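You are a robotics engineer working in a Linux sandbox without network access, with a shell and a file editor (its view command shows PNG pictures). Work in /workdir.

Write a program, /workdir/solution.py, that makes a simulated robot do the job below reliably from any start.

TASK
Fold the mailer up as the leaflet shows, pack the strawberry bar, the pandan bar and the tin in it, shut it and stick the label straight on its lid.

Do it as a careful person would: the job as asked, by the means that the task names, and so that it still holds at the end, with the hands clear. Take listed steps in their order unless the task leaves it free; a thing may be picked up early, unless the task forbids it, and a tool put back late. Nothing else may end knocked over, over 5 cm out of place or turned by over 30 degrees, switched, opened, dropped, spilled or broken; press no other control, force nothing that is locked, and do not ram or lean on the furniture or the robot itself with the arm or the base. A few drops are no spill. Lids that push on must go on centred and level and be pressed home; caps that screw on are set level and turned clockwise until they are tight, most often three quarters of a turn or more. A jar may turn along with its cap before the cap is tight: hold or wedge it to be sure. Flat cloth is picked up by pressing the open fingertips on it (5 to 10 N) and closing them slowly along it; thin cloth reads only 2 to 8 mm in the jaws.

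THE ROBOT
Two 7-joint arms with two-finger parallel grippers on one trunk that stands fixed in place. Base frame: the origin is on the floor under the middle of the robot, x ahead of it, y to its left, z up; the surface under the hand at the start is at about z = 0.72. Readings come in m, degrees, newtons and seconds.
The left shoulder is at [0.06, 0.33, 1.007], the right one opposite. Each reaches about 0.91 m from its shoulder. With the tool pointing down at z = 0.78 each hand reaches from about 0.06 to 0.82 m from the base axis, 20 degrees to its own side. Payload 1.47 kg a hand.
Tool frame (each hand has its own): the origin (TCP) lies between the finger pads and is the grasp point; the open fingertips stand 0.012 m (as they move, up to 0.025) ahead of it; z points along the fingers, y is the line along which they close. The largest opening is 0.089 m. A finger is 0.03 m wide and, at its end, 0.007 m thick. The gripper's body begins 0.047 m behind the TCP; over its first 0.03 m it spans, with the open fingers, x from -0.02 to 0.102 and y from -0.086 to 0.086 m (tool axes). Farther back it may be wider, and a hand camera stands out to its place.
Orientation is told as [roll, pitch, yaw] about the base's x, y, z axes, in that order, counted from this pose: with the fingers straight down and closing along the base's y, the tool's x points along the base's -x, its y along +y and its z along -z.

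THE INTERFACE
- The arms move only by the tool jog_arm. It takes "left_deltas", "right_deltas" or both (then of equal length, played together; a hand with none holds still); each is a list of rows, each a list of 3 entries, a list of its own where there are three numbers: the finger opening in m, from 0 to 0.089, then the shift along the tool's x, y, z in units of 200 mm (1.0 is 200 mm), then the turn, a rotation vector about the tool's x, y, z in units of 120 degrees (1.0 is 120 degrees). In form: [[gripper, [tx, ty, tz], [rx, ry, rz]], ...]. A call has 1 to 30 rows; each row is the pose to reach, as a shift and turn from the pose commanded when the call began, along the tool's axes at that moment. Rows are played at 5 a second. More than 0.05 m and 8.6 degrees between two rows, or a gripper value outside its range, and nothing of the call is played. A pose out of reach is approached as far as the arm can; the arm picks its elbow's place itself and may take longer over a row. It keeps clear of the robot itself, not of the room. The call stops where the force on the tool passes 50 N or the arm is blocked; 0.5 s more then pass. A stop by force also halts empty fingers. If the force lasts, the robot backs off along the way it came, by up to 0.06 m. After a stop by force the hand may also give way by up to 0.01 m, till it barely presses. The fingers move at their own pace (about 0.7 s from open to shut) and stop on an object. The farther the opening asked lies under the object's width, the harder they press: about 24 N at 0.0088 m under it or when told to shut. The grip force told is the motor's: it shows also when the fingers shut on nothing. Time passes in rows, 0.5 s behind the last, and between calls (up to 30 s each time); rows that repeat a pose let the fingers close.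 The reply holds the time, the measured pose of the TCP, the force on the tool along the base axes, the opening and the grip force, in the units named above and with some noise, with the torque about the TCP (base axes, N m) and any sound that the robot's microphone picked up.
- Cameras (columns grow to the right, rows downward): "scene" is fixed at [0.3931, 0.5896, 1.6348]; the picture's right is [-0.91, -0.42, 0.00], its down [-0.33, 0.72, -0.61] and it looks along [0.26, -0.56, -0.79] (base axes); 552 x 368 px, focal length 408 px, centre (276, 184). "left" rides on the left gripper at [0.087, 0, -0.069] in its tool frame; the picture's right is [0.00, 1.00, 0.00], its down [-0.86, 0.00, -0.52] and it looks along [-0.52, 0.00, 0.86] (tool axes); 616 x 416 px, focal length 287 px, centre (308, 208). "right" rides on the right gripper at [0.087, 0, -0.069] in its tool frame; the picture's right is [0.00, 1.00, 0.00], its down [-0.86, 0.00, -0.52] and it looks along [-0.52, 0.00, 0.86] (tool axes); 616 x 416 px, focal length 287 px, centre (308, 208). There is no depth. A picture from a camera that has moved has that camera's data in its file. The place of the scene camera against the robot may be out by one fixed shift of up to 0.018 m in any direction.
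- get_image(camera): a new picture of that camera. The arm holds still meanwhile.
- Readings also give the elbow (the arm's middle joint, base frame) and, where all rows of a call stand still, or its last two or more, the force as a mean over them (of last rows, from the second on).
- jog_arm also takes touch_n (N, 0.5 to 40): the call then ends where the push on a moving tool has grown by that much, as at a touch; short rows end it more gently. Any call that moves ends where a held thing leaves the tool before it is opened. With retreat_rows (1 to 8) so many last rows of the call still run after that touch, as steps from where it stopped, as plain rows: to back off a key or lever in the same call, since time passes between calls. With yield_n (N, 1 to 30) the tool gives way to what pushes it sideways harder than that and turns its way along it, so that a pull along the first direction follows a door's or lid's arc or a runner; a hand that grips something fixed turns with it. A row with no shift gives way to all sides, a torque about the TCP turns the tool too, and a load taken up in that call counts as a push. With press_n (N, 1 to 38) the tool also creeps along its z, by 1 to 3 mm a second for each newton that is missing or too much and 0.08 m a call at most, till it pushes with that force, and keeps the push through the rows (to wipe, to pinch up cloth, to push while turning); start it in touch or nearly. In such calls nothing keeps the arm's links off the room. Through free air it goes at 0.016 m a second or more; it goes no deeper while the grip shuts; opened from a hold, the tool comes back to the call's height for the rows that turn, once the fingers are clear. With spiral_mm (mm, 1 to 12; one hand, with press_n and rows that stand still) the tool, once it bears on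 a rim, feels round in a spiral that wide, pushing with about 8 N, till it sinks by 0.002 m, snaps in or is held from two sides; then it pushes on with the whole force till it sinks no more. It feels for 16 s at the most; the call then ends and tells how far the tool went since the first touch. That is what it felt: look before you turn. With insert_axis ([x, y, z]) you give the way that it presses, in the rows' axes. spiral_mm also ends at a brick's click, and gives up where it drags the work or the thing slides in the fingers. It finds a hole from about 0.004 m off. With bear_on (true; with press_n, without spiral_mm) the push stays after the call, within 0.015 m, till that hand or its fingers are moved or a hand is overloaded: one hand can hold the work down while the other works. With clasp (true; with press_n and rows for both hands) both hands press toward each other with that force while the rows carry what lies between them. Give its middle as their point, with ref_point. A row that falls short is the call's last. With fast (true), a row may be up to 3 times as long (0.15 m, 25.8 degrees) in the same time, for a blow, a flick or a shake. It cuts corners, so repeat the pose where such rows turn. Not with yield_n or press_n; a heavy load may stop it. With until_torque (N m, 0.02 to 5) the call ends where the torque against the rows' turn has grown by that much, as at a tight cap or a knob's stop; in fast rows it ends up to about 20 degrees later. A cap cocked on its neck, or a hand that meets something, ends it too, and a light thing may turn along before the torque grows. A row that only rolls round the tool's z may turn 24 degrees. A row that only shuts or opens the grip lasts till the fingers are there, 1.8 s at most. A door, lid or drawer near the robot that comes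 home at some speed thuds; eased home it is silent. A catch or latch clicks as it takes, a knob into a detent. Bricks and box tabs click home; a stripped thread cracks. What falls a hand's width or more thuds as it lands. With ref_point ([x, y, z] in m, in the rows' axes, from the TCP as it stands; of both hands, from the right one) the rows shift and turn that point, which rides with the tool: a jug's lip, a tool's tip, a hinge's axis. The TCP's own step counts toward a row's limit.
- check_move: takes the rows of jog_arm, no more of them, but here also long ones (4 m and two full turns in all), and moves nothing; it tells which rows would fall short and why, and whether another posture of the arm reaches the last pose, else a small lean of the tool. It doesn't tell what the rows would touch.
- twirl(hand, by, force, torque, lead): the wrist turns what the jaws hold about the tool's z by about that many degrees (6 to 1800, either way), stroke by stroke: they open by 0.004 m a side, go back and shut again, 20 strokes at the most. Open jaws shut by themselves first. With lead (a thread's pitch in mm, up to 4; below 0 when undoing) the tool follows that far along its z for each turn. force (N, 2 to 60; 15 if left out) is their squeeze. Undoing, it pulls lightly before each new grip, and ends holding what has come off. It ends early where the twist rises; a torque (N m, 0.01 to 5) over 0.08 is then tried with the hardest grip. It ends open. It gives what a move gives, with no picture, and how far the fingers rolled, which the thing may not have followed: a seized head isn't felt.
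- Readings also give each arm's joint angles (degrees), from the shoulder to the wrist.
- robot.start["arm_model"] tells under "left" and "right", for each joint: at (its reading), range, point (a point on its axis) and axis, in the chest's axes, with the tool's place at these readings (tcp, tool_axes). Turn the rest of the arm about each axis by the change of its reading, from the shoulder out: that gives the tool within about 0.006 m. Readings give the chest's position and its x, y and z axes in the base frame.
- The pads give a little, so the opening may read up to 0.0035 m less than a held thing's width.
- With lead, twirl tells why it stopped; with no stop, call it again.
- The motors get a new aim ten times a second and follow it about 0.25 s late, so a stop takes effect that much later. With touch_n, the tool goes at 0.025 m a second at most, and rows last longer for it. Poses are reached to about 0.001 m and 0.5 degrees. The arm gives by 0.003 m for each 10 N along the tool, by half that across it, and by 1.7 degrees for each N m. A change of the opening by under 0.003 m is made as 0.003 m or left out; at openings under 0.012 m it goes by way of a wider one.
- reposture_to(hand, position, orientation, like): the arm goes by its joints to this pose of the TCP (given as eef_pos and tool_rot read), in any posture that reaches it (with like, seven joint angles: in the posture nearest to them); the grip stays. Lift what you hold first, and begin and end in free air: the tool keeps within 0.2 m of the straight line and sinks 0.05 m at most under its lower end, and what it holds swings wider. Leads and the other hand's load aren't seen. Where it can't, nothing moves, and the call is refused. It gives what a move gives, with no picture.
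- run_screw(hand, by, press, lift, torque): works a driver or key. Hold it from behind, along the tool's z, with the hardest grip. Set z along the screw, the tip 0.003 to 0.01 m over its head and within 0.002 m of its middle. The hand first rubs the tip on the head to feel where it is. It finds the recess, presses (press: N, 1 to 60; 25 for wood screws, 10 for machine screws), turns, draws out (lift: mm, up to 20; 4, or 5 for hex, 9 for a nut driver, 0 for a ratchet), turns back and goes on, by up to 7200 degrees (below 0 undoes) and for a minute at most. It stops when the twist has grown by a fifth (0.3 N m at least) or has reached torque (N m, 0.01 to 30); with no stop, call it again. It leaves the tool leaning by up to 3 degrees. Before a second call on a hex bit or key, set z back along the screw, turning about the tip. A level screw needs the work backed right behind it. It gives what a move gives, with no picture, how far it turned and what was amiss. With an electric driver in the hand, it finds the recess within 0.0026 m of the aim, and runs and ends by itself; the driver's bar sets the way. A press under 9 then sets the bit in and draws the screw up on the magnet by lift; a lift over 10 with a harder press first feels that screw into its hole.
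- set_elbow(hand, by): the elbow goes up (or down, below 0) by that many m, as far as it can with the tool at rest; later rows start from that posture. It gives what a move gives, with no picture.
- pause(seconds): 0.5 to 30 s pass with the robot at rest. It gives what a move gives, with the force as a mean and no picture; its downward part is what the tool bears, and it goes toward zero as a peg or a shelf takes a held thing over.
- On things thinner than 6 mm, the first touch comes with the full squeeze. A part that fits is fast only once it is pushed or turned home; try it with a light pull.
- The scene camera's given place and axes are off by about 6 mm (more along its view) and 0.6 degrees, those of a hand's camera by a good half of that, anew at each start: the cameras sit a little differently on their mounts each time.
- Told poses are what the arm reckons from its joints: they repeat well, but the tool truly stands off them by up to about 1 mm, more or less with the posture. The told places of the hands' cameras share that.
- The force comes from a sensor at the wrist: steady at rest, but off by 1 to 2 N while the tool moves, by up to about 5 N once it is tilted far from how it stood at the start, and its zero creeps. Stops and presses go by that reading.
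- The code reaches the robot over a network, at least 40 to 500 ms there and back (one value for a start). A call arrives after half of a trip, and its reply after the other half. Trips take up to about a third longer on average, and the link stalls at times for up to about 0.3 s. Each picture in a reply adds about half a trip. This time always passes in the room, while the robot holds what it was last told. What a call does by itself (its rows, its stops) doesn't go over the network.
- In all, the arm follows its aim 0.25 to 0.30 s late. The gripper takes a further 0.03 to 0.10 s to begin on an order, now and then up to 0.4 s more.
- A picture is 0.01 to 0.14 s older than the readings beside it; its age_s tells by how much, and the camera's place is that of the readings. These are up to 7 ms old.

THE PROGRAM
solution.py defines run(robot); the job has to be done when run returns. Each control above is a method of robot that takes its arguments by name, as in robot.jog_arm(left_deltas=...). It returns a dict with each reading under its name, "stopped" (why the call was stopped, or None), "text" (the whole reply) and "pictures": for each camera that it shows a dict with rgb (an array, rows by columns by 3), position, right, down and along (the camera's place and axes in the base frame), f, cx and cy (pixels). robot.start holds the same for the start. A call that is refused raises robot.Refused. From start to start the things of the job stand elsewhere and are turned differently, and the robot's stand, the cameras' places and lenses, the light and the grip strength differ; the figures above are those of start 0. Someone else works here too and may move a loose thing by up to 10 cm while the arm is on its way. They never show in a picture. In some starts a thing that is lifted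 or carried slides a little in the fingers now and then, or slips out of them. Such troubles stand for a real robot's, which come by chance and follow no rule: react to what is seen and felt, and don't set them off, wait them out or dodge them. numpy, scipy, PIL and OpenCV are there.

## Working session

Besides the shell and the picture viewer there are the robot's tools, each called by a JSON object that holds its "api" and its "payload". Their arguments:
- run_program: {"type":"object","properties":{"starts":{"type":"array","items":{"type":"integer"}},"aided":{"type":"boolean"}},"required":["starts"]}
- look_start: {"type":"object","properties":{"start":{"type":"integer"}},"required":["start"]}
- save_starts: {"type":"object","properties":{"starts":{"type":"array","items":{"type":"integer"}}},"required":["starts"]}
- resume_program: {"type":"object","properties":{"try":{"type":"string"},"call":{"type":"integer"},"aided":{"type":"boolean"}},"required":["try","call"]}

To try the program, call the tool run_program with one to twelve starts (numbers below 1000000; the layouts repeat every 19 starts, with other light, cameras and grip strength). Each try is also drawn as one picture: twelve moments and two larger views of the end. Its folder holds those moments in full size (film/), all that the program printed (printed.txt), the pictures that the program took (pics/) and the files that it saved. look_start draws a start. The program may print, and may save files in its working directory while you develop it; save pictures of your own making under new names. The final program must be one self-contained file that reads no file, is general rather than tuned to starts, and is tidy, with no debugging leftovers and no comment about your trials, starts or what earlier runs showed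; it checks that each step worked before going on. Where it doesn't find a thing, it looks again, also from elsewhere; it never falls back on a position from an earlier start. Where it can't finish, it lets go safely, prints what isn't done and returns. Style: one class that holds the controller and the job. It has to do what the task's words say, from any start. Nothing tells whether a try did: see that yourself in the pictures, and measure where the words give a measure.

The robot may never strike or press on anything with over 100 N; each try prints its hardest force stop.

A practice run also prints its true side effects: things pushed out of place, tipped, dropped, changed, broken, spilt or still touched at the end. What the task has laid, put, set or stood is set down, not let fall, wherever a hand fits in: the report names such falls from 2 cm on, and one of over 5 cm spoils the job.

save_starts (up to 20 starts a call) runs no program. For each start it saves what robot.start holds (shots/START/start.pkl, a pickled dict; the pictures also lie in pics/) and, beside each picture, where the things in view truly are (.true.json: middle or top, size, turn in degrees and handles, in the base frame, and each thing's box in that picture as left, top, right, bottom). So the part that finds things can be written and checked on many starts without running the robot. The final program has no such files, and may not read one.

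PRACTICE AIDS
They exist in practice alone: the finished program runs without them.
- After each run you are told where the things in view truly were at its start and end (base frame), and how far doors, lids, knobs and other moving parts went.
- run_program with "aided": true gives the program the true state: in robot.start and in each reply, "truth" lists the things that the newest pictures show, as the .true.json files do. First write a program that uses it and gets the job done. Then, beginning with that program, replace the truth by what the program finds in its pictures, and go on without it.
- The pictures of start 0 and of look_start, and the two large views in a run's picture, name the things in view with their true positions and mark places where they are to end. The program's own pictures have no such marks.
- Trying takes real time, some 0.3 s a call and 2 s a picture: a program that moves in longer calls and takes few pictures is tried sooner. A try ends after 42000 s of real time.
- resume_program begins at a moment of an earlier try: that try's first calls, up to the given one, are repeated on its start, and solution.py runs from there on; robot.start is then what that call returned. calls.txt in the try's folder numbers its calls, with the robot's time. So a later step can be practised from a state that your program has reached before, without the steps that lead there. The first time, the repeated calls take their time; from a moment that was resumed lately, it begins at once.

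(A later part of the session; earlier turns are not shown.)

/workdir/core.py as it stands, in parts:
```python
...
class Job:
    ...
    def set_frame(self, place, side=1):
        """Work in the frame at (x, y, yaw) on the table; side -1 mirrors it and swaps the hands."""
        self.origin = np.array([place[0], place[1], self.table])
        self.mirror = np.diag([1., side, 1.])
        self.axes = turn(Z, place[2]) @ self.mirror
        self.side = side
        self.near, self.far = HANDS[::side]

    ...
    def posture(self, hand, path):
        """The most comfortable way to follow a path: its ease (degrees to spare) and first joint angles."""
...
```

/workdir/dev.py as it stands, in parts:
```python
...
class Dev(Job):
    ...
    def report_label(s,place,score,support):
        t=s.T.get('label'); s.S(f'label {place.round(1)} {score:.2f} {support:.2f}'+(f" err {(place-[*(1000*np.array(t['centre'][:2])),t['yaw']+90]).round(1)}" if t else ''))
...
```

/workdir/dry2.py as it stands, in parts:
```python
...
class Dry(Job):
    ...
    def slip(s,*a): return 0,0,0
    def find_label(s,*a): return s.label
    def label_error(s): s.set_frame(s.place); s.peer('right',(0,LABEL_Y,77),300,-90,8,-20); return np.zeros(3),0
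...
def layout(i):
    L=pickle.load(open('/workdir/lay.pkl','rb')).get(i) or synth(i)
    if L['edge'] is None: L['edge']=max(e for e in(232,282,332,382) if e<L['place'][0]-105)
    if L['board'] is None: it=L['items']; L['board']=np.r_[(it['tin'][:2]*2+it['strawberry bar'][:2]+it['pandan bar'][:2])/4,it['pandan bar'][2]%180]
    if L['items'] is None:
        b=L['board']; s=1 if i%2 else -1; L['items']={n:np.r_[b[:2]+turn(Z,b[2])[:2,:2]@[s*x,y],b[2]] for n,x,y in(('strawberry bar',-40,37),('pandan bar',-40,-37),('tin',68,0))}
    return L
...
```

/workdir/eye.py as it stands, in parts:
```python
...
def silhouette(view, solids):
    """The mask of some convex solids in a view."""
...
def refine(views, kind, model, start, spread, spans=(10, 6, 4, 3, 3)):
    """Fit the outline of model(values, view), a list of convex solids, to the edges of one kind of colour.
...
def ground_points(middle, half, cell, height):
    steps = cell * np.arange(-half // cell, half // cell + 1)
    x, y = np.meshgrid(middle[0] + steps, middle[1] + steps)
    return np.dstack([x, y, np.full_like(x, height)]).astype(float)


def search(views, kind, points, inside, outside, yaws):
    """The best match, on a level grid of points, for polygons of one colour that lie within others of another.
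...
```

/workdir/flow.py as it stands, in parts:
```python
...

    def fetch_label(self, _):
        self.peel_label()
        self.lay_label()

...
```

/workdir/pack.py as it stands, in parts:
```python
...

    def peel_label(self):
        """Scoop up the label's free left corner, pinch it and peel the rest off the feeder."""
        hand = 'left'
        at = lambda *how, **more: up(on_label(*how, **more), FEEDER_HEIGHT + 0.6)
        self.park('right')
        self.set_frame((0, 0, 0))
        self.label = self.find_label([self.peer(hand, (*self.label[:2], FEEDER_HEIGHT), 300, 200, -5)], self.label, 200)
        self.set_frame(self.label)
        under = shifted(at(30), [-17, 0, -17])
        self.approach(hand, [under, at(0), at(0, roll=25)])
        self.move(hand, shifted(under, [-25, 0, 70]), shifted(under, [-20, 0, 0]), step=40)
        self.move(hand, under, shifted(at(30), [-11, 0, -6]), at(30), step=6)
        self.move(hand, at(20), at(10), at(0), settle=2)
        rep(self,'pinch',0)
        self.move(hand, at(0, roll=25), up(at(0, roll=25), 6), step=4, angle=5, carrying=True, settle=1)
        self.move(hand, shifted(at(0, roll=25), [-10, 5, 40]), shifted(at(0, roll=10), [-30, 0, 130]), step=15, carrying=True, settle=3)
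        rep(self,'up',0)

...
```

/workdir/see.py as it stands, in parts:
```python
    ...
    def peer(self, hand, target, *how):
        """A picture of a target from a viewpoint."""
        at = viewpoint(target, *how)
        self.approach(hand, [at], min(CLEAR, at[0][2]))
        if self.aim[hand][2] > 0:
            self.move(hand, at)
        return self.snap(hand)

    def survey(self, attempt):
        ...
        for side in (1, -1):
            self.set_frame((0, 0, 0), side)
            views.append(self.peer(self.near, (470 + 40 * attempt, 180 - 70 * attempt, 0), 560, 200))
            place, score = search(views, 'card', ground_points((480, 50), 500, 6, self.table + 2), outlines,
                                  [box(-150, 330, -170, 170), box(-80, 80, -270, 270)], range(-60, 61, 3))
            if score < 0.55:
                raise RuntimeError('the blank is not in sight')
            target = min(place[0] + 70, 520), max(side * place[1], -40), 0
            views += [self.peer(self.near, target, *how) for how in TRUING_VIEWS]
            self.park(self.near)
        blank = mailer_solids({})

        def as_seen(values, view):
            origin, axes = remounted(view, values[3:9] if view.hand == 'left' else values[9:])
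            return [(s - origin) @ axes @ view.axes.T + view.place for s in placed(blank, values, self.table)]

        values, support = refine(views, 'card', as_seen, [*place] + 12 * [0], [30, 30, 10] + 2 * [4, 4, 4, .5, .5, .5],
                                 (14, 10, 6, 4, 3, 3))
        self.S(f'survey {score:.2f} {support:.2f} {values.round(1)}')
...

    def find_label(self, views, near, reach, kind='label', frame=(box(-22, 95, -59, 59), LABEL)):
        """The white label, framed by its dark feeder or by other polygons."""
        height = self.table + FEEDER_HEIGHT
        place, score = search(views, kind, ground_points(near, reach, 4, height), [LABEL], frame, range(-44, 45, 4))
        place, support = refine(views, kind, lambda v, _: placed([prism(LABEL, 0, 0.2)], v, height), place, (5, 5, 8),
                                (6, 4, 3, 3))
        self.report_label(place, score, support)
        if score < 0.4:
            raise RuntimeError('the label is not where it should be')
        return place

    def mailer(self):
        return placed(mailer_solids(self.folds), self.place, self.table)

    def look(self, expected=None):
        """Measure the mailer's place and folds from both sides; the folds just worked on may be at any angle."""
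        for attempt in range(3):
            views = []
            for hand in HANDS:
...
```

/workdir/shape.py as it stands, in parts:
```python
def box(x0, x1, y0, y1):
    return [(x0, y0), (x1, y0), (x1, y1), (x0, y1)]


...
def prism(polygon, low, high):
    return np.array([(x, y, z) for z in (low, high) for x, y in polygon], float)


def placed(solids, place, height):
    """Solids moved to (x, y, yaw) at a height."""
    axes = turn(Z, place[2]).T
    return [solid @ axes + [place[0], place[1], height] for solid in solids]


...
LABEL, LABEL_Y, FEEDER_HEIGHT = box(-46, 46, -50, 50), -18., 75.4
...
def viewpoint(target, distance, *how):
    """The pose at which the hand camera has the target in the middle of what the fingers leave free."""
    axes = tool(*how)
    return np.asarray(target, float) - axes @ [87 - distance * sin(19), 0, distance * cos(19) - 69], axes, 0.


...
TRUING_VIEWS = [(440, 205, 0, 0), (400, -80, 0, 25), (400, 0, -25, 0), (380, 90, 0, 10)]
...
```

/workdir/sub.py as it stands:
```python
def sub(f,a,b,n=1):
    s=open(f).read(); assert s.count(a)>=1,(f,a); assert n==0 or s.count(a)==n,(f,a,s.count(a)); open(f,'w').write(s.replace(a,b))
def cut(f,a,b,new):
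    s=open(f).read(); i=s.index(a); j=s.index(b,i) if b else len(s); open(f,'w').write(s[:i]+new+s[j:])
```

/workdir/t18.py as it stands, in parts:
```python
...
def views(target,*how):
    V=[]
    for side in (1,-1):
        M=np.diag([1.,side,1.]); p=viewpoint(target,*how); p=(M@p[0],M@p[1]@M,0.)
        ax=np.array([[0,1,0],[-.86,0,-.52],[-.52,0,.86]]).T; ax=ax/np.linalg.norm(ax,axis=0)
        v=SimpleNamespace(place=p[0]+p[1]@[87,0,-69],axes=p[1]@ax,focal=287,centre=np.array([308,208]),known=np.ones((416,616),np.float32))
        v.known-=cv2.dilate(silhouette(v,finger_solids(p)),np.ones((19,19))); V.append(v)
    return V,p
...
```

View /workdir/v/a.png

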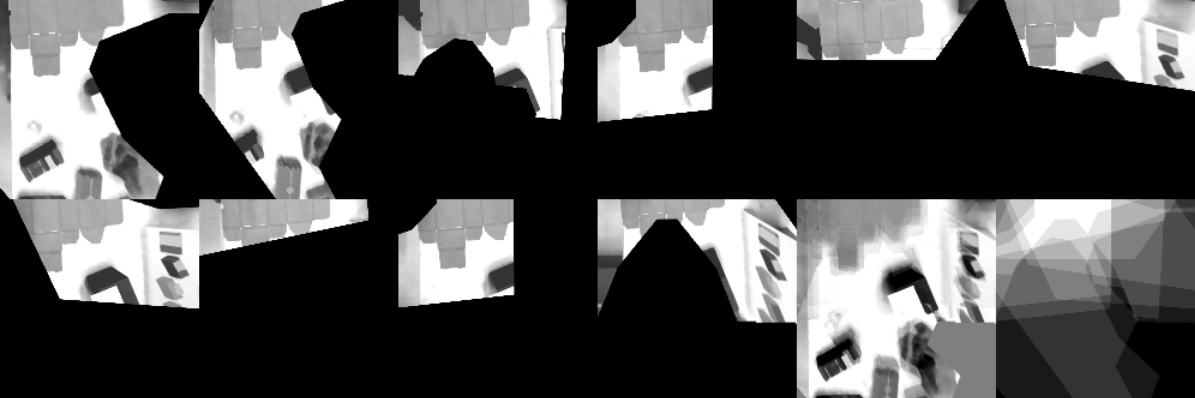

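```bash
cd /workdir && cat sub.py && mkdir -p old/c11 && cp core.py shape.py eye.py see.py fold.py pack.py flow.py old/c11/ && python3 - <<'E'
from sub import *
sub('see.py',"""            views += [self.peer(self.near, target, *how) for how in TRUING_VIEWS]
""","""            views += [self.peer(self.near, target, *how) for how in TRUING_VIEWS]
            views.append(self.peer(self.near, (target[0], side * place[1] + 330 + 40 * attempt, 0), 500, -90, -8))
""")
cut('see.py',"    def find_label(","    def mailer(",'''    def find_label(self, views, near, reach, kind='label', frame=(box(-22, 95, -59, 59), LABEL)):
        """The white label, framed by its dark feeder or by other polygons; a match without its edges is passed over."""
        height = self.table + FEEDER_HEIGHT

        def sheet(values, _=None):
            return placed([prism(LABEL, 0, 0.2)], values, height)

        for _ in range(4):
            place, score = search(views, kind, ground_points(near, reach, 4, height), [LABEL], frame, range(-44, 45, 4))
            place, support = refine(views, kind, sheet, place, (5, 5, 8), (6, 4, 3, 3))
            self.report_label(place, score, support)
            if score > 0.4 and score + support > 0.95:
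                return place
            for view in views:
                view.known *= 1 - silhouette(view, sheet(place))
        raise RuntimeError('the label is not where it should be')

''')
sub('pack.py',"def peel_label(self):","def peel_label(self, attempt):")
sub('pack.py',"""        self.label = self.find_label([self.peer(hand, (*self.label[:2], FEEDER_HEIGHT), 300, 200, -5)], self.label, 200)
""","""        for distance in (300 + 100 * attempt, 300):
            before = self.label
            self.label = self.find_label([self.peer(hand, (*before[:2], FEEDER_HEIGHT), distance, 200, -5)], before, 200)
            if np.linalg.norm((self.label - before)[:2]) < 30 and not attempt:
                break
""")
sub('flow.py',"""    def fetch_label(self, _):
        self.peel_label()""","""    def fetch_label(self, attempt):
        self.peel_label(attempt)""")
E
./mk.sh "survey back"; cat > t38.py <<'E'
exec(open('dry2.py').read().split("if __name__")[0])
c=Dry(layout(8))
for side in (1,-1):
    c.set_frame((0,0,0),side)
    for x in (410,470,520):
        print(side,x,[round(c.posture(c.near,[viewpoint((x,y+330,0),500,-90,-8)])[0]) for y in (-200,-160,-80,0,80,160,240)])
print([[round(c.posture('left',[viewpoint((x,y,75),d,200,-5)])[0]) if not c.set_frame((0,0,0)) else 0 for d in (300,400,500)] for x,y in((500,250),(600,400),(700,400),(740,450))])
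E
OMP_NUM_THREADS=1 python3 t38.py
```

```text
def sub(f,a,b,n=1):
    s=open(f).read(); assert s.count(a)>=1,(f,a); assert n==0 or s.count(a)==n,(f,a,s.count(a)); open(f,'w').write(s.replace(a,b))
def cut(f,a,b,new):
    s=open(f).read(); i=s.index(a); j=s.index(b,i) if b else len(s); open(f,'w').write(s[:i]+new+s[j:])
1 410 [40, 40, 40, 40, 40, 40, 40]
1 470 [40, 40, 40, 40, 40, 40, 40]
1 520 [40, 40, 40, 40, 40, 40, 40]
-1 410 [40, 40, 40, 40, 40, 40, 40]
-1 470 [40, 40, 40, 40, 40, 40, 40]
-1 520 [40, 40, 40, 40, 40, 40, 40]
[[37, 30, 34], [21, 17, 35], [19, 16, 15], [15, 13, 9]]
```

{"api": "run_program", "payload": {"starts": [86,59,88,91,93,94,95,96,98,100,108,109], "aided": true}}

```text
start 86: the program ran to its end; ended at 71 s after 46 calls; force stops 0; side effects: none; picture: runs/076_start86/film.png
truly, at the start (base frame, m): mailer middle [0.504, 0.124, 0.721], turned -88.0 degrees; strawberry bar middle [0.639, -0.143, 0.735], turned -104.0 degrees; mailer inside top [0.508, 0.124, 0.723], turned -88.0 degrees; pandan bar middle [0.711, -0.158, 0.735], turned -101.0 degrees; tin middle [0.652, -0.256, 0.738], turned -102.0 degrees; label middle [0.674, 0.364, 0.795], turned -68.0 degrees; mailer left front ear middle [0.407, 0.236, 0.721], turned to -0.0 degrees (shut 90.0, open 0.0); mailer front wall middle [0.41, 0.121, 0.721], turned to 0.0 degrees (shut 90.0, open 0.0); mailer left outer wall middle [0.499, 0.255, 0.721], turned to -0.0 degrees (shut 90.0, open 0.0); mailer left wall top middle [0.497, 0.296, 0.721], turned to 0.0 degrees (shut 90.0, open 0.0); mailer left inner wall middle [0.496, 0.336, 0.721], turned to 0.0 degrees (shut 90.0, open 0.0); mailer right inner wall middle [0.512, -0.088, 0.721], turned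 to 0.0 degrees (shut 90.0, open 0.0); mailer left back ear middle [0.592, 0.243, 0.721], turned to 0.0 degrees (shut 90.0, open 0.0); mailer right front ear middle [0.416, 0.005, 0.721], turned to -0.0 degrees (shut 90.0, open 0.0); mailer back wall middle [0.598, 0.128, 0.721], turned to -0.0 degrees (shut 90.0, open 0.0); mailer right wall top middle [0.51, -0.048, 0.721], turned to 0.0 degrees (shut 90.0, open 0.0)
truly, at the end (base frame, m): mailer middle [0.504, 0.124, 0.721], turned -88.0 degrees; strawberry bar middle [0.639, -0.143, 0.735], turned -104.0 degrees; mailer inside top [0.508, 0.124, 0.723], turned -88.0 degrees; pandan bar middle [0.711, -0.158, 0.735], turned -101.0 degrees; tin middle [0.652, -0.256, 0.738], turned -102.0 degrees; label middle [0.674, 0.364, 0.795], turned -68.0 degrees; mailer left inner wall middle [0.496, 0.336, 0.721], turned to 0.0 degrees (shut 90.0, open 0.0); mailer left wall top middle [0.497, 0.296, 0.721], turned to 0.0 degrees (shut 90.0, open 0.0); mailer left front ear middle [0.407, 0.236, 0.721], turned to -0.0 degrees (shut 90.0, open 0.0); barcode reader clear key middle [0.416, 0.638, 0.763], slid to -0.0 (shut 0.0, open 0.002); mailer left outer wall middle [0.499, 0.255, 0.721], turned to -0.0 degrees (shut 90.0, open 0.0); barcode reader power key middle [0.43, 0.662, 0.763], slid to -0.0 (shut 0.0, open 0.002); barcode reader middle [0.44, 0.64, 0.742], turned -30.0 degrees; mailer left back ear middle [0.592, 0.243, 0.721], turned to 0.0 degrees (shut 90.0, open 0.0); mailer front wall middle [0.41, 0.121, 0.721], turned to 0.0 degrees (shut 90.0, open 0.0); label feeder middle [0.708, 0.378, 0.757], turned -68.0 degrees
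truly, parts that move: mailer left front ear turns from 90 (shut) to 0 (open) degrees: -0 at the start, -0 to -0 on the way, -0 at the end; mailer front wall turns from 90 (shut) to 0 (open) degrees: 0 at the start, 0 to 0 on the way, 0 at the end; mailer left outer wall turns from 90 (shut) to 0 (open) degrees: -0 at the start, -0 to -0 on the way, -0 at the end; mailer left wall top turns from 90 (shut) to 0 (open) degrees: 0 at the start, 0 to 0 on the way, 0 at the end; mailer left inner wall turns from 90 (shut) to 0 (open) degrees: 0 at the start, 0 to 0 on the way, 0 at the end; mailer right inner wall turns from 90 (shut) to 0 (open) degrees: 0 at the start, 0 to 0 on the way, 0 at the end; mailer left back ear turns from 90 (shut) to 0 (open) degrees: 0 at the start, 0 to 0 on the way, 0 at the end; mailer right front ear turns from 90 (shut) to 0 (open) degrees: -0 at the start, -0 to -0 on the way, -0 at the end

start 59: the program ran to its end; ended at 77 s after 46 calls; force stops 0; side effects: none; picture: runs/076_start59/film.png
truly, at the start (base frame, m): mailer middle [0.453, 0.088, 0.721], turned -94.0 degrees; strawberry bar middle [0.649, -0.159, 0.735], turned -86.0 degrees; mailer inside top [0.457, 0.088, 0.723], turned -94.0 degrees; pandan bar middle [0.722, -0.151, 0.735], turned -83.0 degrees; tin middle [0.696, -0.263, 0.738], turned -84.0 degrees; label middle [0.652, 0.405, 0.795], turned -113.0 degrees; mailer right inner wall middle [0.439, -0.123, 0.721], turned to 0.0 degrees (shut 90.0, open 0.0); mailer right wall top middle [0.442, -0.083, 0.721], turned to 0.0 degrees (shut 90.0, open 0.0); mailer left outer wall middle [0.461, 0.219, 0.721], turned to -0.0 degrees (shut 90.0, open 0.0); mailer left front ear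 middle [0.368, 0.209, 0.721], turned to -0.0 degrees (shut 90.0, open 0.0); mailer right outer wall middle [0.444, -0.043, 0.721], turned to -0.0 degrees (shut 90.0, open 0.0); mailer left wall top middle [0.464, 0.26, 0.721], turned to 0.0 degrees (shut 90.0, open 0.0); mailer front wall middle [0.359, 0.094, 0.721], turned to -0.0 degrees (shut 90.0, open 0.0); mailer left back ear middle [0.553, 0.197, 0.721], turned to 0.0 degrees (shut 90.0, open 0.0); mailer left inner wall middle [0.467, 0.3, 0.721], turned to 0.0 degrees (shut 90.0, open 0.0); mailer right front ear middle [0.353, -0.021, 0.721], turned to -0.0 degrees (shut 90.0, open 0.0)
truly, at the end (base frame, m): mailer middle [0.453, 0.088, 0.721], turned -94.0 degrees; strawberry bar middle [0.649, -0.159, 0.735], turned -86.0 degrees; mailer inside top [0.457, 0.088, 0.723], turned -94.0 degrees; pandan bar middle [0.722, -0.151, 0.735], turned -83.0 degrees; tin middle [0.696, -0.263, 0.738], turned -84.0 degrees; label middle [0.652, 0.405, 0.795], turned -113.0 degrees; mailer left inner wall middle [0.467, 0.3, 0.721], turned to 0.0 degrees (shut 90.0, open 0.0); mailer left wall top middle [0.464, 0.26, 0.721], turned to 0.0 degrees (shut 90.0, open 0.0); barcode reader clear key middle [0.416, 0.638, 0.763], slid to -0.0 (shut 0.0, open 0.002); mailer left front ear middle [0.368, 0.209, 0.721], turned to -0.0 degrees (shut 90.0, open 0.0); mailer left outer wall middle [0.461, 0.219, 0.721], turned to -0.0 degrees (shut 90.0, open 0.0); barcode reader power key middle [0.43, 0.662, 0.763], slid to -0.0 (shut 0.0, open 0.002); barcode reader middle [0.44, 0.64, 0.742], turned -30.0 degrees; mailer left back ear middle [0.553, 0.197, 0.721], turned to 0.0 degrees (shut 90.0, open 0.0); label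 feeder middle [0.686, 0.39, 0.757], turned -113.0 degrees; mailer right inner wall middle [0.439, -0.123, 0.721], turned to 0.0 degrees (shut 90.0, open 0.0)
truly, parts that move: mailer right inner wall turns from 90 (shut) to 0 (open) degrees: 0 at the start, 0 to 0 on the way, 0 at the end; mailer right wall top turns from 90 (shut) to 0 (open) degrees: 0 at the start, 0 to 0 on the way, 0 at the end; mailer left outer wall turns from 90 (shut) to 0 (open) degrees: -0 at the start, -0 to -0 on the way, -0 at the end; mailer left front ear turns from 90 (shut) to 0 (open) degrees: -0 at the start, -0 to -0 on the way, -0 at the end; mailer right outer wall turns from 90 (shut) to 0 (open) degrees: -0 at the start, -0 to -0 on the way, -0 at the end; mailer left wall top turns from 90 (shut) to 0 (open) degrees: 0 at the start, 0 to 0 on the way, 0 at the end; mailer front wall turns from 90 (shut) to 0 (open) degrees: -0 at the start, -0 to -0 on the way, -0 at the end; mailer left back ear turns from 90 (shut) to 0 (open) degrees: 0 at the start, 0 to 0 on the way, 0 at the end

start 88: the program ran to its end; ended at 71 s after 45 calls; force stops 0; side effects: none; picture: runs/076_start88/film.png
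truly, at the start (base frame, m): mailer middle [0.405, 0.082, 0.721], turned -79.0 degrees; strawberry bar middle [0.577, -0.155, 0.735], turned -104.0 degrees; mailer inside top [0.409, 0.083, 0.723], turned -79.0 degrees; pandan bar middle [0.649, -0.171, 0.735], turned -101.0 degrees; tin middle [0.589, -0.268, 0.738], turned -102.0 degrees; label middle [0.637, 0.365, 0.795], turned -66.0 degrees; mailer right inner wall middle [0.446, -0.126, 0.721], turned to 0.0 degrees (shut 90.0, open 0.0); mailer right wall top middle [0.438, -0.086, 0.721], turned to 0.0 degrees (shut 90.0, open 0.0); sample board middle [0.598, -0.201, 0.723], turned -102.0 degrees; mailer right outer wall middle [0.43, -0.046, 0.721], turned to -0.0 degrees (shut 90.0, open 0.0); mailer left outer wall middle [0.38, 0.211, 0.721], turned to -0.0 degrees (shut 90.0, open 0.0); mailer left back ear middle [0.474, 0.213, 0.721], turned to 0.0 degrees (shut 90.0, open 0.0); mailer right front ear middle [0.336, -0.048, 0.721], turned to -0.0 degrees (shut 90.0, open 0.0); mailer left wall top middle [0.372, 0.251, 0.721], turned to 0.0 degrees (shut 90.0, open 0.0); mailer left inner wall middle [0.365, 0.291, 0.721], turned to 0.0 degrees (shut 90.0, open 0.0); mailer back wall middle [0.498, 0.1, 0.721], turned to -0.0 degrees (shut 90.0, open 0.0)
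truly, at the end (base frame, m): mailer middle [0.405, 0.082, 0.721], turned -79.0 degrees; strawberry bar middle [0.577, -0.155, 0.735], turned -104.0 degrees; mailer inside top [0.409, 0.083, 0.723], turned -79.0 degrees; pandan bar middle [0.649, -0.171, 0.735], turned -101.0 degrees; tin middle [0.589, -0.268, 0.738], turned -102.0 degrees; label middle [0.637, 0.365, 0.795], turned -66.0 degrees; mailer left inner wall middle [0.365, 0.291, 0.721], turned to 0.0 degrees (shut 90.0, open 0.0); mailer left wall top middle [0.372, 0.251, 0.721], turned to 0.0 degrees (shut 90.0, open 0.0); barcode reader clear key middle [0.366, 0.638, 0.763], slid to -0.0 (shut 0.0, open 0.002); mailer left outer wall middle [0.38, 0.211, 0.721], turned to -0.0 degrees (shut 90.0, open 0.0); barcode reader power key middle [0.38, 0.662, 0.763], slid to -0.0 (shut 0.0, open 0.002); mailer left back ear middle [0.474, 0.213, 0.721], turned to 0.0 degrees (shut 90.0, open 0.0); barcode reader middle [0.39, 0.64, 0.742], turned -30.0 degrees; mailer left front ear middle [0.292, 0.178, 0.721], turned to -0.0 degrees (shut 90.0, open 0.0); label feeder middle [0.671, 0.38, 0.757], turned -66.0 degrees; mailer left lid wing middle [0.567, 0.226, 0.721], turned to 0.0 degrees (shut 90.0, open 0.0)
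truly, parts that move: mailer right inner wall turns from 90 (shut) to 0 (open) degrees: 0 at the start, 0 to 0 on the way, 0 at the end; mailer right wall top turns from 90 (shut) to 0 (open) degrees: 0 at the start, 0 to 0 on the way, 0 at the end; mailer right outer wall turns from 90 (shut) to 0 (open) degrees: -0 at the start, -0 to -0 on the way, -0 at the end; mailer left outer wall turns from 90 (shut) to 0 (open) degrees: -0 at the start, -0 to -0 on the way, -0 at the end; mailer left back ear turns from 90 (shut) to 0 (open) degrees: 0 at the start, 0 to 0 on the way, 0 at the end; mailer right front ear turns from 90 (shut) to 0 (open) degrees: -0 at the start, -0 to -0 on the way, -0 at the end; mailer left wall top turns from 90 (shut) to 0 (open) degrees: 0 at the start, 0 to 0 on the way, 0 at the end; mailer left inner wall turns from 90 (shut) to 0 (open) degrees: 0 at the start, 0 to 0 on the way, 0 at the end

start 91: the program ran to its end; ended at 120 s after 78 calls; force stops 0; side effects: none; picture: runs/076_start91/film.png
truly, at the start (base frame, m): mailer middle [0.376, 0.03, 0.721], turned -63.0 degrees; strawberry bar middle [0.534, -0.39, 0.735], turned 44.0 degrees; mailer inside top [0.38, 0.032, 0.723], turned -63.0 degrees; pandan bar middle [0.48, -0.339, 0.735], turned 47.0 degrees; tin middle [0.583, -0.287, 0.738], turned 46.0 degrees; label middle [0.536, 0.333, 0.795], turned -72.0 degrees; sample board middle [0.54, -0.34, 0.723], turned 46.0 degrees; mailer back wall middle [0.46, 0.072, 0.721], turned to -0.0 degrees (shut 90.0, open 0.0); mailer right inner wall middle [0.472, -0.159, 0.721], turned to 0.0 degrees (shut 90.0, open 0.0); mailer left back ear middle [0.407, 0.175, 0.721], turned to 0.0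 degrees (shut 90.0, open 0.0); mailer lid middle [0.542, 0.114, 0.721], turned to -0.0 degrees (shut 90.0, open 0.0); mailer left lid wing middle [0.492, 0.212, 0.721], turned to 0.0 degrees (shut 90.0, open 0.0); mailer right wall top middle [0.453, -0.123, 0.721], turned to 0.0 degrees (shut 90.0, open 0.0); mailer left outer wall middle [0.317, 0.147, 0.721], turned to -0.0 degrees (shut 90.0, open 0.0); mailer right back ear middle [0.511, -0.031, 0.721], turned to 0.0 degrees (shut 90.0, open 0.0); mailer left wall top middle [0.299, 0.183, 0.721], turned to 0.0 degrees (shut 90.0, open 0.0)
truly, at the end (base frame, m): mailer middle [0.376, 0.03, 0.721], turned -63.0 degrees; strawberry bar middle [0.534, -0.39, 0.735], turned 44.0 degrees; mailer inside top [0.38, 0.032, 0.723], turned -63.0 degrees; pandan bar middle [0.48, -0.339, 0.735], turned 47.0 degrees; tin middle [0.583, -0.287, 0.738], turned 46.0 degrees; label middle [0.536, 0.333, 0.795], turned -72.0 degrees; barcode reader clear key middle [0.316, 0.588, 0.763], slid to -0.0 (shut 0.0, open 0.002); label feeder middle [0.571, 0.344, 0.757], turned -72.0 degrees; barcode reader power key middle [0.33, 0.612, 0.763], slid to -0.0 (shut 0.0, open 0.002); barcode reader middle [0.34, 0.59, 0.742], turned -30.0 degrees; sample board middle [0.54, -0.34, 0.723], turned 46.0 degrees; mailer left inner wall middle [0.28, 0.219, 0.721], turned to 0.0 degrees (shut 90.0, open 0.0); mailer left lid wing middle [0.492, 0.212, 0.721], turned to 0.0 degrees (shut 90.0, open 0.0); mailer left back ear middle [0.407, 0.175, 0.721], turned to 0.0 degrees (shut 90.0, open 0.0); mailer left wall top middle [0.299, 0.183, 0.721], turned to 0.0 degrees (shut 90.0, open 0.0); mailer right inner wall middle [0.472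, -0.159, 0.721], turned to 0.0 degrees (shut 90.0, open 0.0)
truly, parts that move: mailer back wall turns from 90 (shut) to 0 (open) degrees: -0 at the start, -0 to -0 on the way, -0 at the end; mailer right inner wall turns from 90 (shut) to 0 (open) degrees: 0 at the start, 0 to 0 on the way, 0 at the end; mailer left back ear turns from 90 (shut) to 0 (open) degrees: 0 at the start, 0 to 0 on the way, 0 at the end; mailer lid turns from 90 (shut) to 0 (open) degrees: -0 at the start, -0 to -0 on the way, -0 at the end; mailer left lid wing turns from 90 (shut) to 0 (open) degrees: 0 at the start, 0 to 0 on the way, 0 at the end; mailer right wall top turns from 90 (shut) to 0 (open) degrees: 0 at the start, 0 to 0 on the way, 0 at the end; mailer left outer wall turns from 90 (shut) to 0 (open) degrees: -0 at the start, -0 to -0 on the way, -0 at the end; mailer right back ear turns from 90 (shut) to 0 (open) degrees: 0 at the start, 0 to 0 on the way, 0 at the end
  return _methods._mean(a, axis=axis, dtype=dtype,
  ret = ret.dtype.type(ret / rcount)
Trying again: the blank is not in sight.
Trying again: the blank is not in sight.
Giving up: the blank is not in sight. Not done: find the blank, fold up the back wall.

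start 93: the program ran to its end; ended at 68 s after 46 calls; force stops 0; side effects: none; picture: runs/076_start93/film.png
truly, at the start (base frame, m): mailer middle [0.467, 0.007, 0.721], turned -112.0 degrees; strawberry bar middle [0.608, -0.31, 0.735], turned -74.0 degrees; mailer inside top [0.471, 0.006, 0.723], turned -112.0 degrees; pandan bar middle [0.678, -0.287, 0.735], turned -71.0 degrees; tin middle [0.675, -0.402, 0.738], turned -72.0 degrees; label middle [0.639, 0.349, 0.795], turned -93.0 degrees; mailer left front ear middle [0.424, 0.149, 0.721], turned to -0.0 degrees (shut 90.0, open 0.0); mailer left outer wall middle [0.516, 0.129, 0.721], turned to -0.0 degrees (shut 90.0, open 0.0); mailer left wall top middle [0.532, 0.167, 0.721], turned to 0.0 degrees (shut 90.0, open 0.0); mailer front wall middle [0.38, 0.042, 0.721], turned to 0.0 degrees (shut 90.0, open 0.0); mailer right inner wall middle [0.387, -0.189, 0.721], turned to 0.0 degrees (shut 90.0, open 0.0); mailer left inner wall middle [0.547, 0.204, 0.721], turned to 0.0 degrees (shut 90.0, open 0.0); mailer right wall top middle [0.403, -0.152, 0.721], turned to 0.0 degrees (shut 90.0, open 0.0); mailer left back ear middle [0.596, 0.079, 0.721], turned to 0.0 degrees (shut 90.0, open 0.0); mailer right back ear middle [0.51, -0.134, 0.721], turned to 0.0 degrees (shut 90.0, open 0.0); mailer right outer wall middle [0.418, -0.114, 0.721], turned to -0.0 degrees (shut 90.0, open 0.0)
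truly, at the end (base frame, m): mailer middle [0.467, 0.007, 0.721], turned -112.0 degrees; strawberry bar middle [0.608, -0.31, 0.735], turned -74.0 degrees; mailer inside top [0.471, 0.006, 0.723], turned -112.0 degrees; pandan bar middle [0.678, -0.287, 0.735], turned -71.0 degrees; tin middle [0.675, -0.402, 0.738], turned -72.0 degrees; label middle [0.639, 0.349, 0.795], turned -93.0 degrees; barcode reader clear key middle [0.416, 0.588, 0.763], slid to -0.0 (shut 0.0, open 0.002); barcode reader power key middle [0.43, 0.612, 0.763], slid to -0.0 (shut 0.0, open 0.002); barcode reader middle [0.44, 0.59, 0.742], turned -30.0 degrees; mailer right inner wall middle [0.387, -0.189, 0.721], turned to 0.0 degrees (shut 90.0, open 0.0); mailer right wall top middle [0.403, -0.152, 0.721], turned to 0.0 degrees (shut 90.0, open 0.0); mailer left front ear middle [0.424, 0.149, 0.721], turned to -0.0 degrees (shut 90.0, open 0.0); mailer left inner wall middle [0.547, 0.204, 0.721], turned to 0.0 degrees (shut 90.0, open 0.0); label feeder middle [0.676, 0.347, 0.757], turned -93.0 degrees; sample board middle [0.649, -0.339, 0.723], turned -72.0 degrees; mailer left wall top middle [0.532, 0.167, 0.721], turned to 0.0 degrees (shut 90.0, open 0.0)
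truly, parts that move: mailer left front ear turns from 90 (shut) to 0 (open) degrees: -0 at the start, -0 to -0 on the way, -0 at the end; mailer left outer wall turns from 90 (shut) to 0 (open) degrees: -0 at the start, -0 to -0 on the way, -0 at the end; mailer left wall top turns from 90 (shut) to 0 (open) degrees: 0 at the start, 0 to 0 on the way, 0 at the end; mailer front wall turns from 90 (shut) to 0 (open) degrees: 0 at the start, 0 to 0 on the way, 0 at the end; mailer right inner wall turns from 90 (shut) to 0 (open) degrees: 0 at the start, 0 to 0 on the way, 0 at the end; mailer left inner wall turns from 90 (shut) to 0 (open) degrees: 0 at the start, 0 to 0 on the way, 0 at the end; mailer right wall top turns from 90 (shut) to 0 (open) degrees: 0 at the start, 0 to 0 on the way, 0 at the end; mailer left back ear turns from 90 (shut) to 0 (open) degrees: 0 at the start, 0 to 0 on the way, 0 at the end

start 94: the program ran to its end; ended at 76 s after 46 calls; force stops 0; side effects: none; picture: runs/076_start94/film.png
truly, at the start (base frame, m): mailer middle [0.39, 0.007, 0.721], turned -82.0 degrees; strawberry bar middle [0.601, -0.331, 0.735], turned 81.0 degrees; mailer inside top [0.394, 0.008, 0.723], turned -82.0 degrees; pandan bar middle [0.528, -0.323, 0.735], turned 84.0 degrees; tin middle [0.579, -0.22, 0.738], turned 83.0 degrees; label middle [0.628, 0.374, 0.795], turned -105.0 degrees; mailer right inner wall middle [0.417, -0.203, 0.721], turned to 0.0 degrees (shut 90.0, open 0.0); sample board middle [0.576, -0.288, 0.723], turned 83.0 degrees; mailer left back ear middle [0.466, 0.133, 0.721], turned to 0.0 degrees (shut 90.0, open 0.0); mailer right wall top middle [0.412, -0.163, 0.721], turned to 0.0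 degrees (shut 90.0, open 0.0); mailer back wall middle [0.483, 0.019, 0.721], turned to -0.0 degrees (shut 90.0, open 0.0); mailer left outer wall middle [0.372, 0.137, 0.721], turned to -0.0 degrees (shut 90.0, open 0.0); mailer left lid wing middle [0.559, 0.14, 0.721], turned to 0.0 degrees (shut 90.0, open 0.0); mailer left wall top middle [0.367, 0.177, 0.721], turned to 0.0 degrees (shut 90.0, open 0.0); mailer right outer wall middle [0.407, -0.123, 0.721], turned to -0.0 degrees (shut 90.0, open 0.0); mailer lid middle [0.575, 0.031, 0.721], turned to -0.0 degrees (shut 90.0, open 0.0)
truly, at the end (base frame, m): mailer middle [0.39, 0.007, 0.721], turned -82.0 degrees; strawberry bar middle [0.601, -0.331, 0.735], turned 81.0 degrees; mailer inside top [0.394, 0.008, 0.723], turned -82.0 degrees; pandan bar middle [0.528, -0.323, 0.735], turned 84.0 degrees; tin middle [0.579, -0.22, 0.738], turned 83.0 degrees; label middle [0.628, 0.374, 0.795], turned -105.0 degrees; barcode reader clear key middle [0.366, 0.638, 0.763], slid to -0.0 (shut 0.0, open 0.002); mailer left inner wall middle [0.362, 0.217, 0.721], turned to 0.0 degrees (shut 90.0, open 0.0); mailer right inner wall middle [0.417, -0.203, 0.721], turned to 0.0 degrees (shut 90.0, open 0.0); barcode reader middle [0.39, 0.64, 0.742], turned -30.0 degrees; mailer left wall top middle [0.367, 0.177, 0.721], turned to 0.0 degrees (shut 90.0, open 0.0); sample board middle [0.576, -0.288, 0.723], turned 83.0 degrees; mailer right wall top middle [0.412, -0.163, 0.721], turned to 0.0 degrees (shut 90.0, open 0.0); label feeder middle [0.664, 0.365, 0.757], turned -105.0 degrees; mailer left outer wall middle [0.372, 0.137, 0.721], turned to -0.0 degrees (shut 90.0, open 0.0); mailer right outer wall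 middle [0.407, -0.123, 0.721], turned to -0.0 degrees (shut 90.0, open 0.0)
truly, parts that move: mailer right inner wall turns from 90 (shut) to 0 (open) degrees: 0 at the start, 0 to 0 on the way, 0 at the end; mailer left back ear turns from 90 (shut) to 0 (open) degrees: 0 at the start, 0 to 0 on the way, 0 at the end; mailer right wall top turns from 90 (shut) to 0 (open) degrees: 0 at the start, 0 to 0 on the way, 0 at the end; mailer back wall turns from 90 (shut) to 0 (open) degrees: -0 at the start, -0 to -0 on the way, -0 at the end; mailer left outer wall turns from 90 (shut) to 0 (open) degrees: -0 at the start, -0 to -0 on the way, -0 at the end; mailer left lid wing turns from 90 (shut) to 0 (open) degrees: 0 at the start, 0 to 0 on the way, 0 at the end; mailer left wall top turns from 90 (shut) to 0 (open) degrees: 0 at the start, 0 to 0 on the way, 0 at the end; mailer right outer wall turns from 90 (shut) to 0 (open) degrees: -0 at the start, -0 to -0 on the way, -0 at the end

start 95: the program ran to its end; ended at 70 s after 46 calls; force stops 0; side effects: none; picture: runs/076_start95/film.png
truly, at the start (base frame, m): mailer middle [0.498, 0.005, 0.721], turned -72.0 degrees; strawberry bar middle [0.67, -0.221, 0.735], turned -121.0 degrees; mailer inside top [0.501, 0.006, 0.723], turned -72.0 degrees; pandan bar middle [0.735, -0.257, 0.735], turned -118.0 degrees; tin middle [0.65, -0.333, 0.738], turned -119.0 degrees; label middle [0.713, 0.31, 0.795], turned -79.0 degrees; mailer right inner wall middle [0.563, -0.197, 0.721], turned to 0.0 degrees (shut 90.0, open 0.0); mailer right wall top middle [0.55, -0.158, 0.721], turned to 0.0 degrees (shut 90.0, open 0.0); mailer right front ear middle [0.445, -0.133,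 0.721], turned to -0.0 degrees (shut 90.0, open 0.0); mailer right outer wall middle [0.538, -0.119, 0.721], turned to -0.0 degrees (shut 90.0, open 0.0); mailer left outer wall middle [0.457, 0.13, 0.721], turned to -0.0 degrees (shut 90.0, open 0.0); mailer left wall top middle [0.445, 0.169, 0.721], turned to 0.0 degrees (shut 90.0, open 0.0); mailer left inner wall middle [0.433, 0.207, 0.721], turned to 0.0 degrees (shut 90.0, open 0.0); mailer left front ear middle [0.374, 0.087, 0.721], turned to -0.0 degrees (shut 90.0, open 0.0); mailer left back ear middle [0.55, 0.143, 0.721], turned to 0.0 degrees (shut 90.0, open 0.0); sample board middle [0.678, -0.271, 0.723], turned -119.0 degrees
truly, at the end (base frame, m): mailer middle [0.498, 0.005, 0.721], turned -72.0 degrees; strawberry bar middle [0.67, -0.221, 0.735], turned -121.0 degrees; pandan bar middle [0.735, -0.257, 0.735], turned -118.0 degrees; tin middle [0.65, -0.333, 0.738], turned -119.0 degrees; label middle [0.713, 0.31, 0.795], turned -79.0 degrees; barcode reader clear key middle [0.466, 0.588, 0.763], slid to -0.0 (shut 0.0, open 0.002); barcode reader middle [0.49, 0.59, 0.742], turned -30.0 degrees; mailer left inner wall middle [0.433, 0.207, 0.721], turned to 0.0 degrees (shut 90.0, open 0.0); mailer left wall top middle [0.445, 0.169, 0.721], turned to 0.0 degrees (shut 90.0, open 0.0); mailer right front ear middle [0.445, -0.133, 0.721], turned to -0.0 degrees (shut 90.0, open 0.0); mailer left outer wall middle [0.457, 0.13, 0.721], turned to -0.0 degrees (shut 90.0, open 0.0)
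truly, parts that move: mailer right inner wall turns from 90 (shut) to 0 (open) degrees: 0 at the start, 0 to 0 on the way, 0 at the end; mailer right wall top turns from 90 (shut) to 0 (open) degrees: 0 at the start, 0 to 0 on the way, 0 at the end; mailer right front ear turns from 90 (shut) to 0 (open) degrees: -0 at the start, -0 to -0 on the way, -0 at the end; mailer right outer wall turns from 90 (shut) to 0 (open) degrees: -0 at the start, -0 to -0 on the way, -0 at the end; mailer left outer wall turns from 90 (shut) to 0 (open) degrees: -0 at the start, -0 to -0 on the way, -0 at the end; mailer left wall top turns from 90 (shut) to 0 (open) degrees: 0 at the start, 0 to 0 on the way, 0 at the end; mailer left inner wall turns from 90 (shut) to 0 (open) degrees: 0 at the start, 0 to 0 on the way, 0 at the end; mailer left front ear turns from 90 (shut) to 0 (open) degrees: -0 at the start, -0 to -0 on the way, -0 at the end

start 96: the program ran to its end; ended at 75 s after 46 calls; force stops 0; side effects: none; picture: runs/076_start96/film.png
truly, at the start (base frame, m): mailer middle [0.372, -0.025, 0.721], turned -97.0 degrees; strawberry bar middle [0.545, -0.291, 0.735], turned -102.0 degrees; mailer inside top [0.376, -0.025, 0.723], turned -97.0 degrees; pandan bar middle [0.618, -0.303, 0.735], turned -99.0 degrees; tin middle [0.561, -0.403, 0.738], turned -100.0 degrees; label middle [0.544, 0.245, 0.795], turned -93.0 degrees; mailer left back ear middle [0.478, 0.078, 0.721], turned to 0.0 degrees (shut 90.0, open 0.0); mailer left outer wall middle [0.388, 0.105, 0.721], turned to -0.0 degrees (shut 90.0, open 0.0); mailer left wall top middle [0.394, 0.146, 0.721], turned to 0.0 degrees (shut 90.0, open 0.0); mailer left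 inner wall middle [0.399, 0.186, 0.721], turned to 0.0 degrees (shut 90.0, open 0.0); mailer left lid wing middle [0.57, 0.061, 0.721], turned to 0.0 degrees (shut 90.0, open 0.0); label feeder middle [0.581, 0.243, 0.757], turned -93.0 degrees; mailer back wall middle [0.466, -0.037, 0.721], turned to -0.0 degrees (shut 90.0, open 0.0); mailer left front ear middle [0.295, 0.101, 0.721], turned to -0.0 degrees (shut 90.0, open 0.0); mailer lid middle [0.557, -0.048, 0.721], turned to -0.0 degrees (shut 90.0, open 0.0); mailer front wall middle [0.279, -0.013, 0.721], turned to 0.0 degrees (shut 90.0, open 0.0)
truly, at the end (base frame, m): mailer middle [0.372, -0.025, 0.721], turned -97.0 degrees; strawberry bar middle [0.545, -0.291, 0.735], turned -102.0 degrees; mailer inside top [0.376, -0.025, 0.723], turned -97.0 degrees; pandan bar middle [0.618, -0.303, 0.735], turned -99.0 degrees; tin middle [0.561, -0.403, 0.738], turned -100.0 degrees; label middle [0.544, 0.245, 0.795], turned -93.0 degrees; barcode reader clear key middle [0.316, 0.488, 0.763], slid to -0.0 (shut 0.0, open 0.002); barcode reader power key middle [0.33, 0.512, 0.763], slid to -0.0 (shut 0.0, open 0.002); barcode reader middle [0.34, 0.49, 0.742], turned -30.0 degrees; mailer right inner wall middle [0.346, -0.235, 0.721], turned to 0.0 degrees (shut 90.0, open 0.0); sample board middle [0.568, -0.335, 0.723], turned -100.0 degrees; mailer right wall top middle [0.351, -0.195, 0.721], turned to 0.0 degrees (shut 90.0, open 0.0); label feeder middle [0.581, 0.243, 0.757], turned -93.0 degrees; mailer left inner wall middle [0.399, 0.186, 0.721], turned to 0.0 degrees (shut 90.0, open 0.0); mailer right outer wall middle [0.356, -0.155, 0.721], turned to -0.0 degrees (shut 90.0, open 0.0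); orange wafer pack middle [0.352, 0.688, 0.752], turned 3.0 degrees
truly, parts that move: mailer left back ear turns from 90 (shut) to 0 (open) degrees: 0 at the start, 0 to 0 on the way, 0 at the end; mailer left outer wall turns from 90 (shut) to 0 (open) degrees: -0 at the start, -0 to -0 on the way, -0 at the end; mailer left wall top turns from 90 (shut) to 0 (open) degrees: 0 at the start, 0 to 0 on the way, 0 at the end; mailer left inner wall turns from 90 (shut) to 0 (open) degrees: 0 at the start, 0 to 0 on the way, 0 at the end; mailer left lid wing turns from 90 (shut) to 0 (open) degrees: 0 at the start, 0 to 0 on the way, 0 at the end; mailer back wall turns from 90 (shut) to 0 (open) degrees: -0 at the start, -0 to -0 on the way, -0 at the end; mailer left front ear turns from 90 (shut) to 0 (open) degrees: -0 at the start, -0 to -0 on the way, -0 at the end; mailer lid turns from 90 (shut) to 0 (open) degrees: -0 at the start, -0 to -0 on the way, -0 at the end

start 98: the program ran to its end; ended at 83 s after 46 calls; force stops 0; side effects: none; picture: runs/076_start98/film.png
truly, at the start (base frame, m): mailer middle [0.424, 0.041, 0.721], turned -94.0 degrees; strawberry bar middle [0.528, -0.361, 0.735], turned -4.0 degrees; mailer inside top [0.428, 0.041, 0.723], turned -94.0 degrees; pandan bar middle [0.531, -0.287, 0.735], turned -1.0 degrees; tin middle [0.637, -0.331, 0.738], turned -2.0 degrees; label middle [0.532, 0.311, 0.795], turned -101.0 degrees; mailer left outer wall middle [0.433, 0.172, 0.721], turned to -0.0 degrees (shut 90.0, open 0.0); mailer left back ear middle [0.524, 0.15, 0.721], turned to 0.0 degrees (shut 90.0, open 0.0); mailer back wall middle [0.518, 0.035, 0.721], turned to -0.0 degrees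 (shut 90.0, open 0.0); mailer left wall top middle [0.436, 0.212, 0.721], turned to 0.0 degrees (shut 90.0, open 0.0); mailer right inner wall middle [0.41, -0.171, 0.721], turned to 0.0 degrees (shut 90.0, open 0.0); mailer left front ear middle [0.34, 0.162, 0.721], turned to -0.0 degrees (shut 90.0, open 0.0); mailer front wall middle [0.331, 0.047, 0.721], turned to 0.0 degrees (shut 90.0, open 0.0); mailer right wall top middle [0.412, -0.13, 0.721], turned to 0.0 degrees (shut 90.0, open 0.0); near empty carton flap middle [0.779, -0.134, 1.004], turned to 212.0 degrees (shut 0.0, open 190.0); sample board middle [0.569, -0.333, 0.723], turned -2.0 degrees
truly, at the end (base frame, m): mailer middle [0.424, 0.041, 0.721], turned -94.0 degrees; strawberry bar middle [0.528, -0.361, 0.735], turned -4.0 degrees; mailer inside top [0.428, 0.041, 0.723], turned -94.0 degrees; pandan bar middle [0.531, -0.287, 0.735], turned -1.0 degrees; tin middle [0.637, -0.331, 0.738], turned -2.0 degrees; label middle [0.532, 0.311, 0.795], turned -101.0 degrees; barcode reader clear key middle [0.316, 0.588, 0.763], slid to -0.0 (shut 0.0, open 0.002); barcode reader power key middle [0.33, 0.612, 0.763], slid to -0.0 (shut 0.0, open 0.002); label feeder middle [0.568, 0.303, 0.757], turned -101.0 degrees; barcode reader middle [0.34, 0.59, 0.742], turned -30.0 degrees; mailer left inner wall middle [0.439, 0.253, 0.721], turned to 0.0 degrees (shut 90.0, open 0.0); mailer left wall top middle [0.436, 0.212, 0.721], turned to 0.0 degrees (shut 90.0, open 0.0); sample board middle [0.569, -0.333, 0.723], turned -2.0 degrees; mailer right inner wall middle [0.41, -0.171, 0.721], turned to 0.0 degrees (shut 90.0, open 0.0); mailer left outer wall middle [0.433, 0.172, 0.721], turned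 to -0.0 degrees (shut 90.0, open 0.0); mailer left front ear middle [0.34, 0.162, 0.721], turned to -0.0 degrees (shut 90.0, open 0.0)
truly, parts that move: mailer left outer wall turns from 90 (shut) to 0 (open) degrees: -0 at the start, -0 to -0 on the way, -0 at the end; mailer left back ear turns from 90 (shut) to 0 (open) degrees: 0 at the start, 0 to 0 on the way, 0 at the end; mailer back wall turns from 90 (shut) to 0 (open) degrees: -0 at the start, -0 to -0 on the way, -0 at the end; mailer left wall top turns from 90 (shut) to 0 (open) degrees: 0 at the start, 0 to 0 on the way, 0 at the end; mailer right inner wall turns from 90 (shut) to 0 (open) degrees: 0 at the start, 0 to 0 on the way, 0 at the end; mailer left front ear turns from 90 (shut) to 0 (open) degrees: -0 at the start, -0 to -0 on the way, -0 at the end; mailer front wall turns from 90 (shut) to 0 (open) degrees: 0 at the start, 0 to 0 on the way, 0 at the end; mailer right wall top turns from 90 (shut) to 0 (open) degrees: 0 at the start, 0 to 0 on the way, 0 at the end

start 100: the program ran to its end; ended at 70 s after 46 calls; force stops 0; side effects: none; picture: runs/076_start100/film.png
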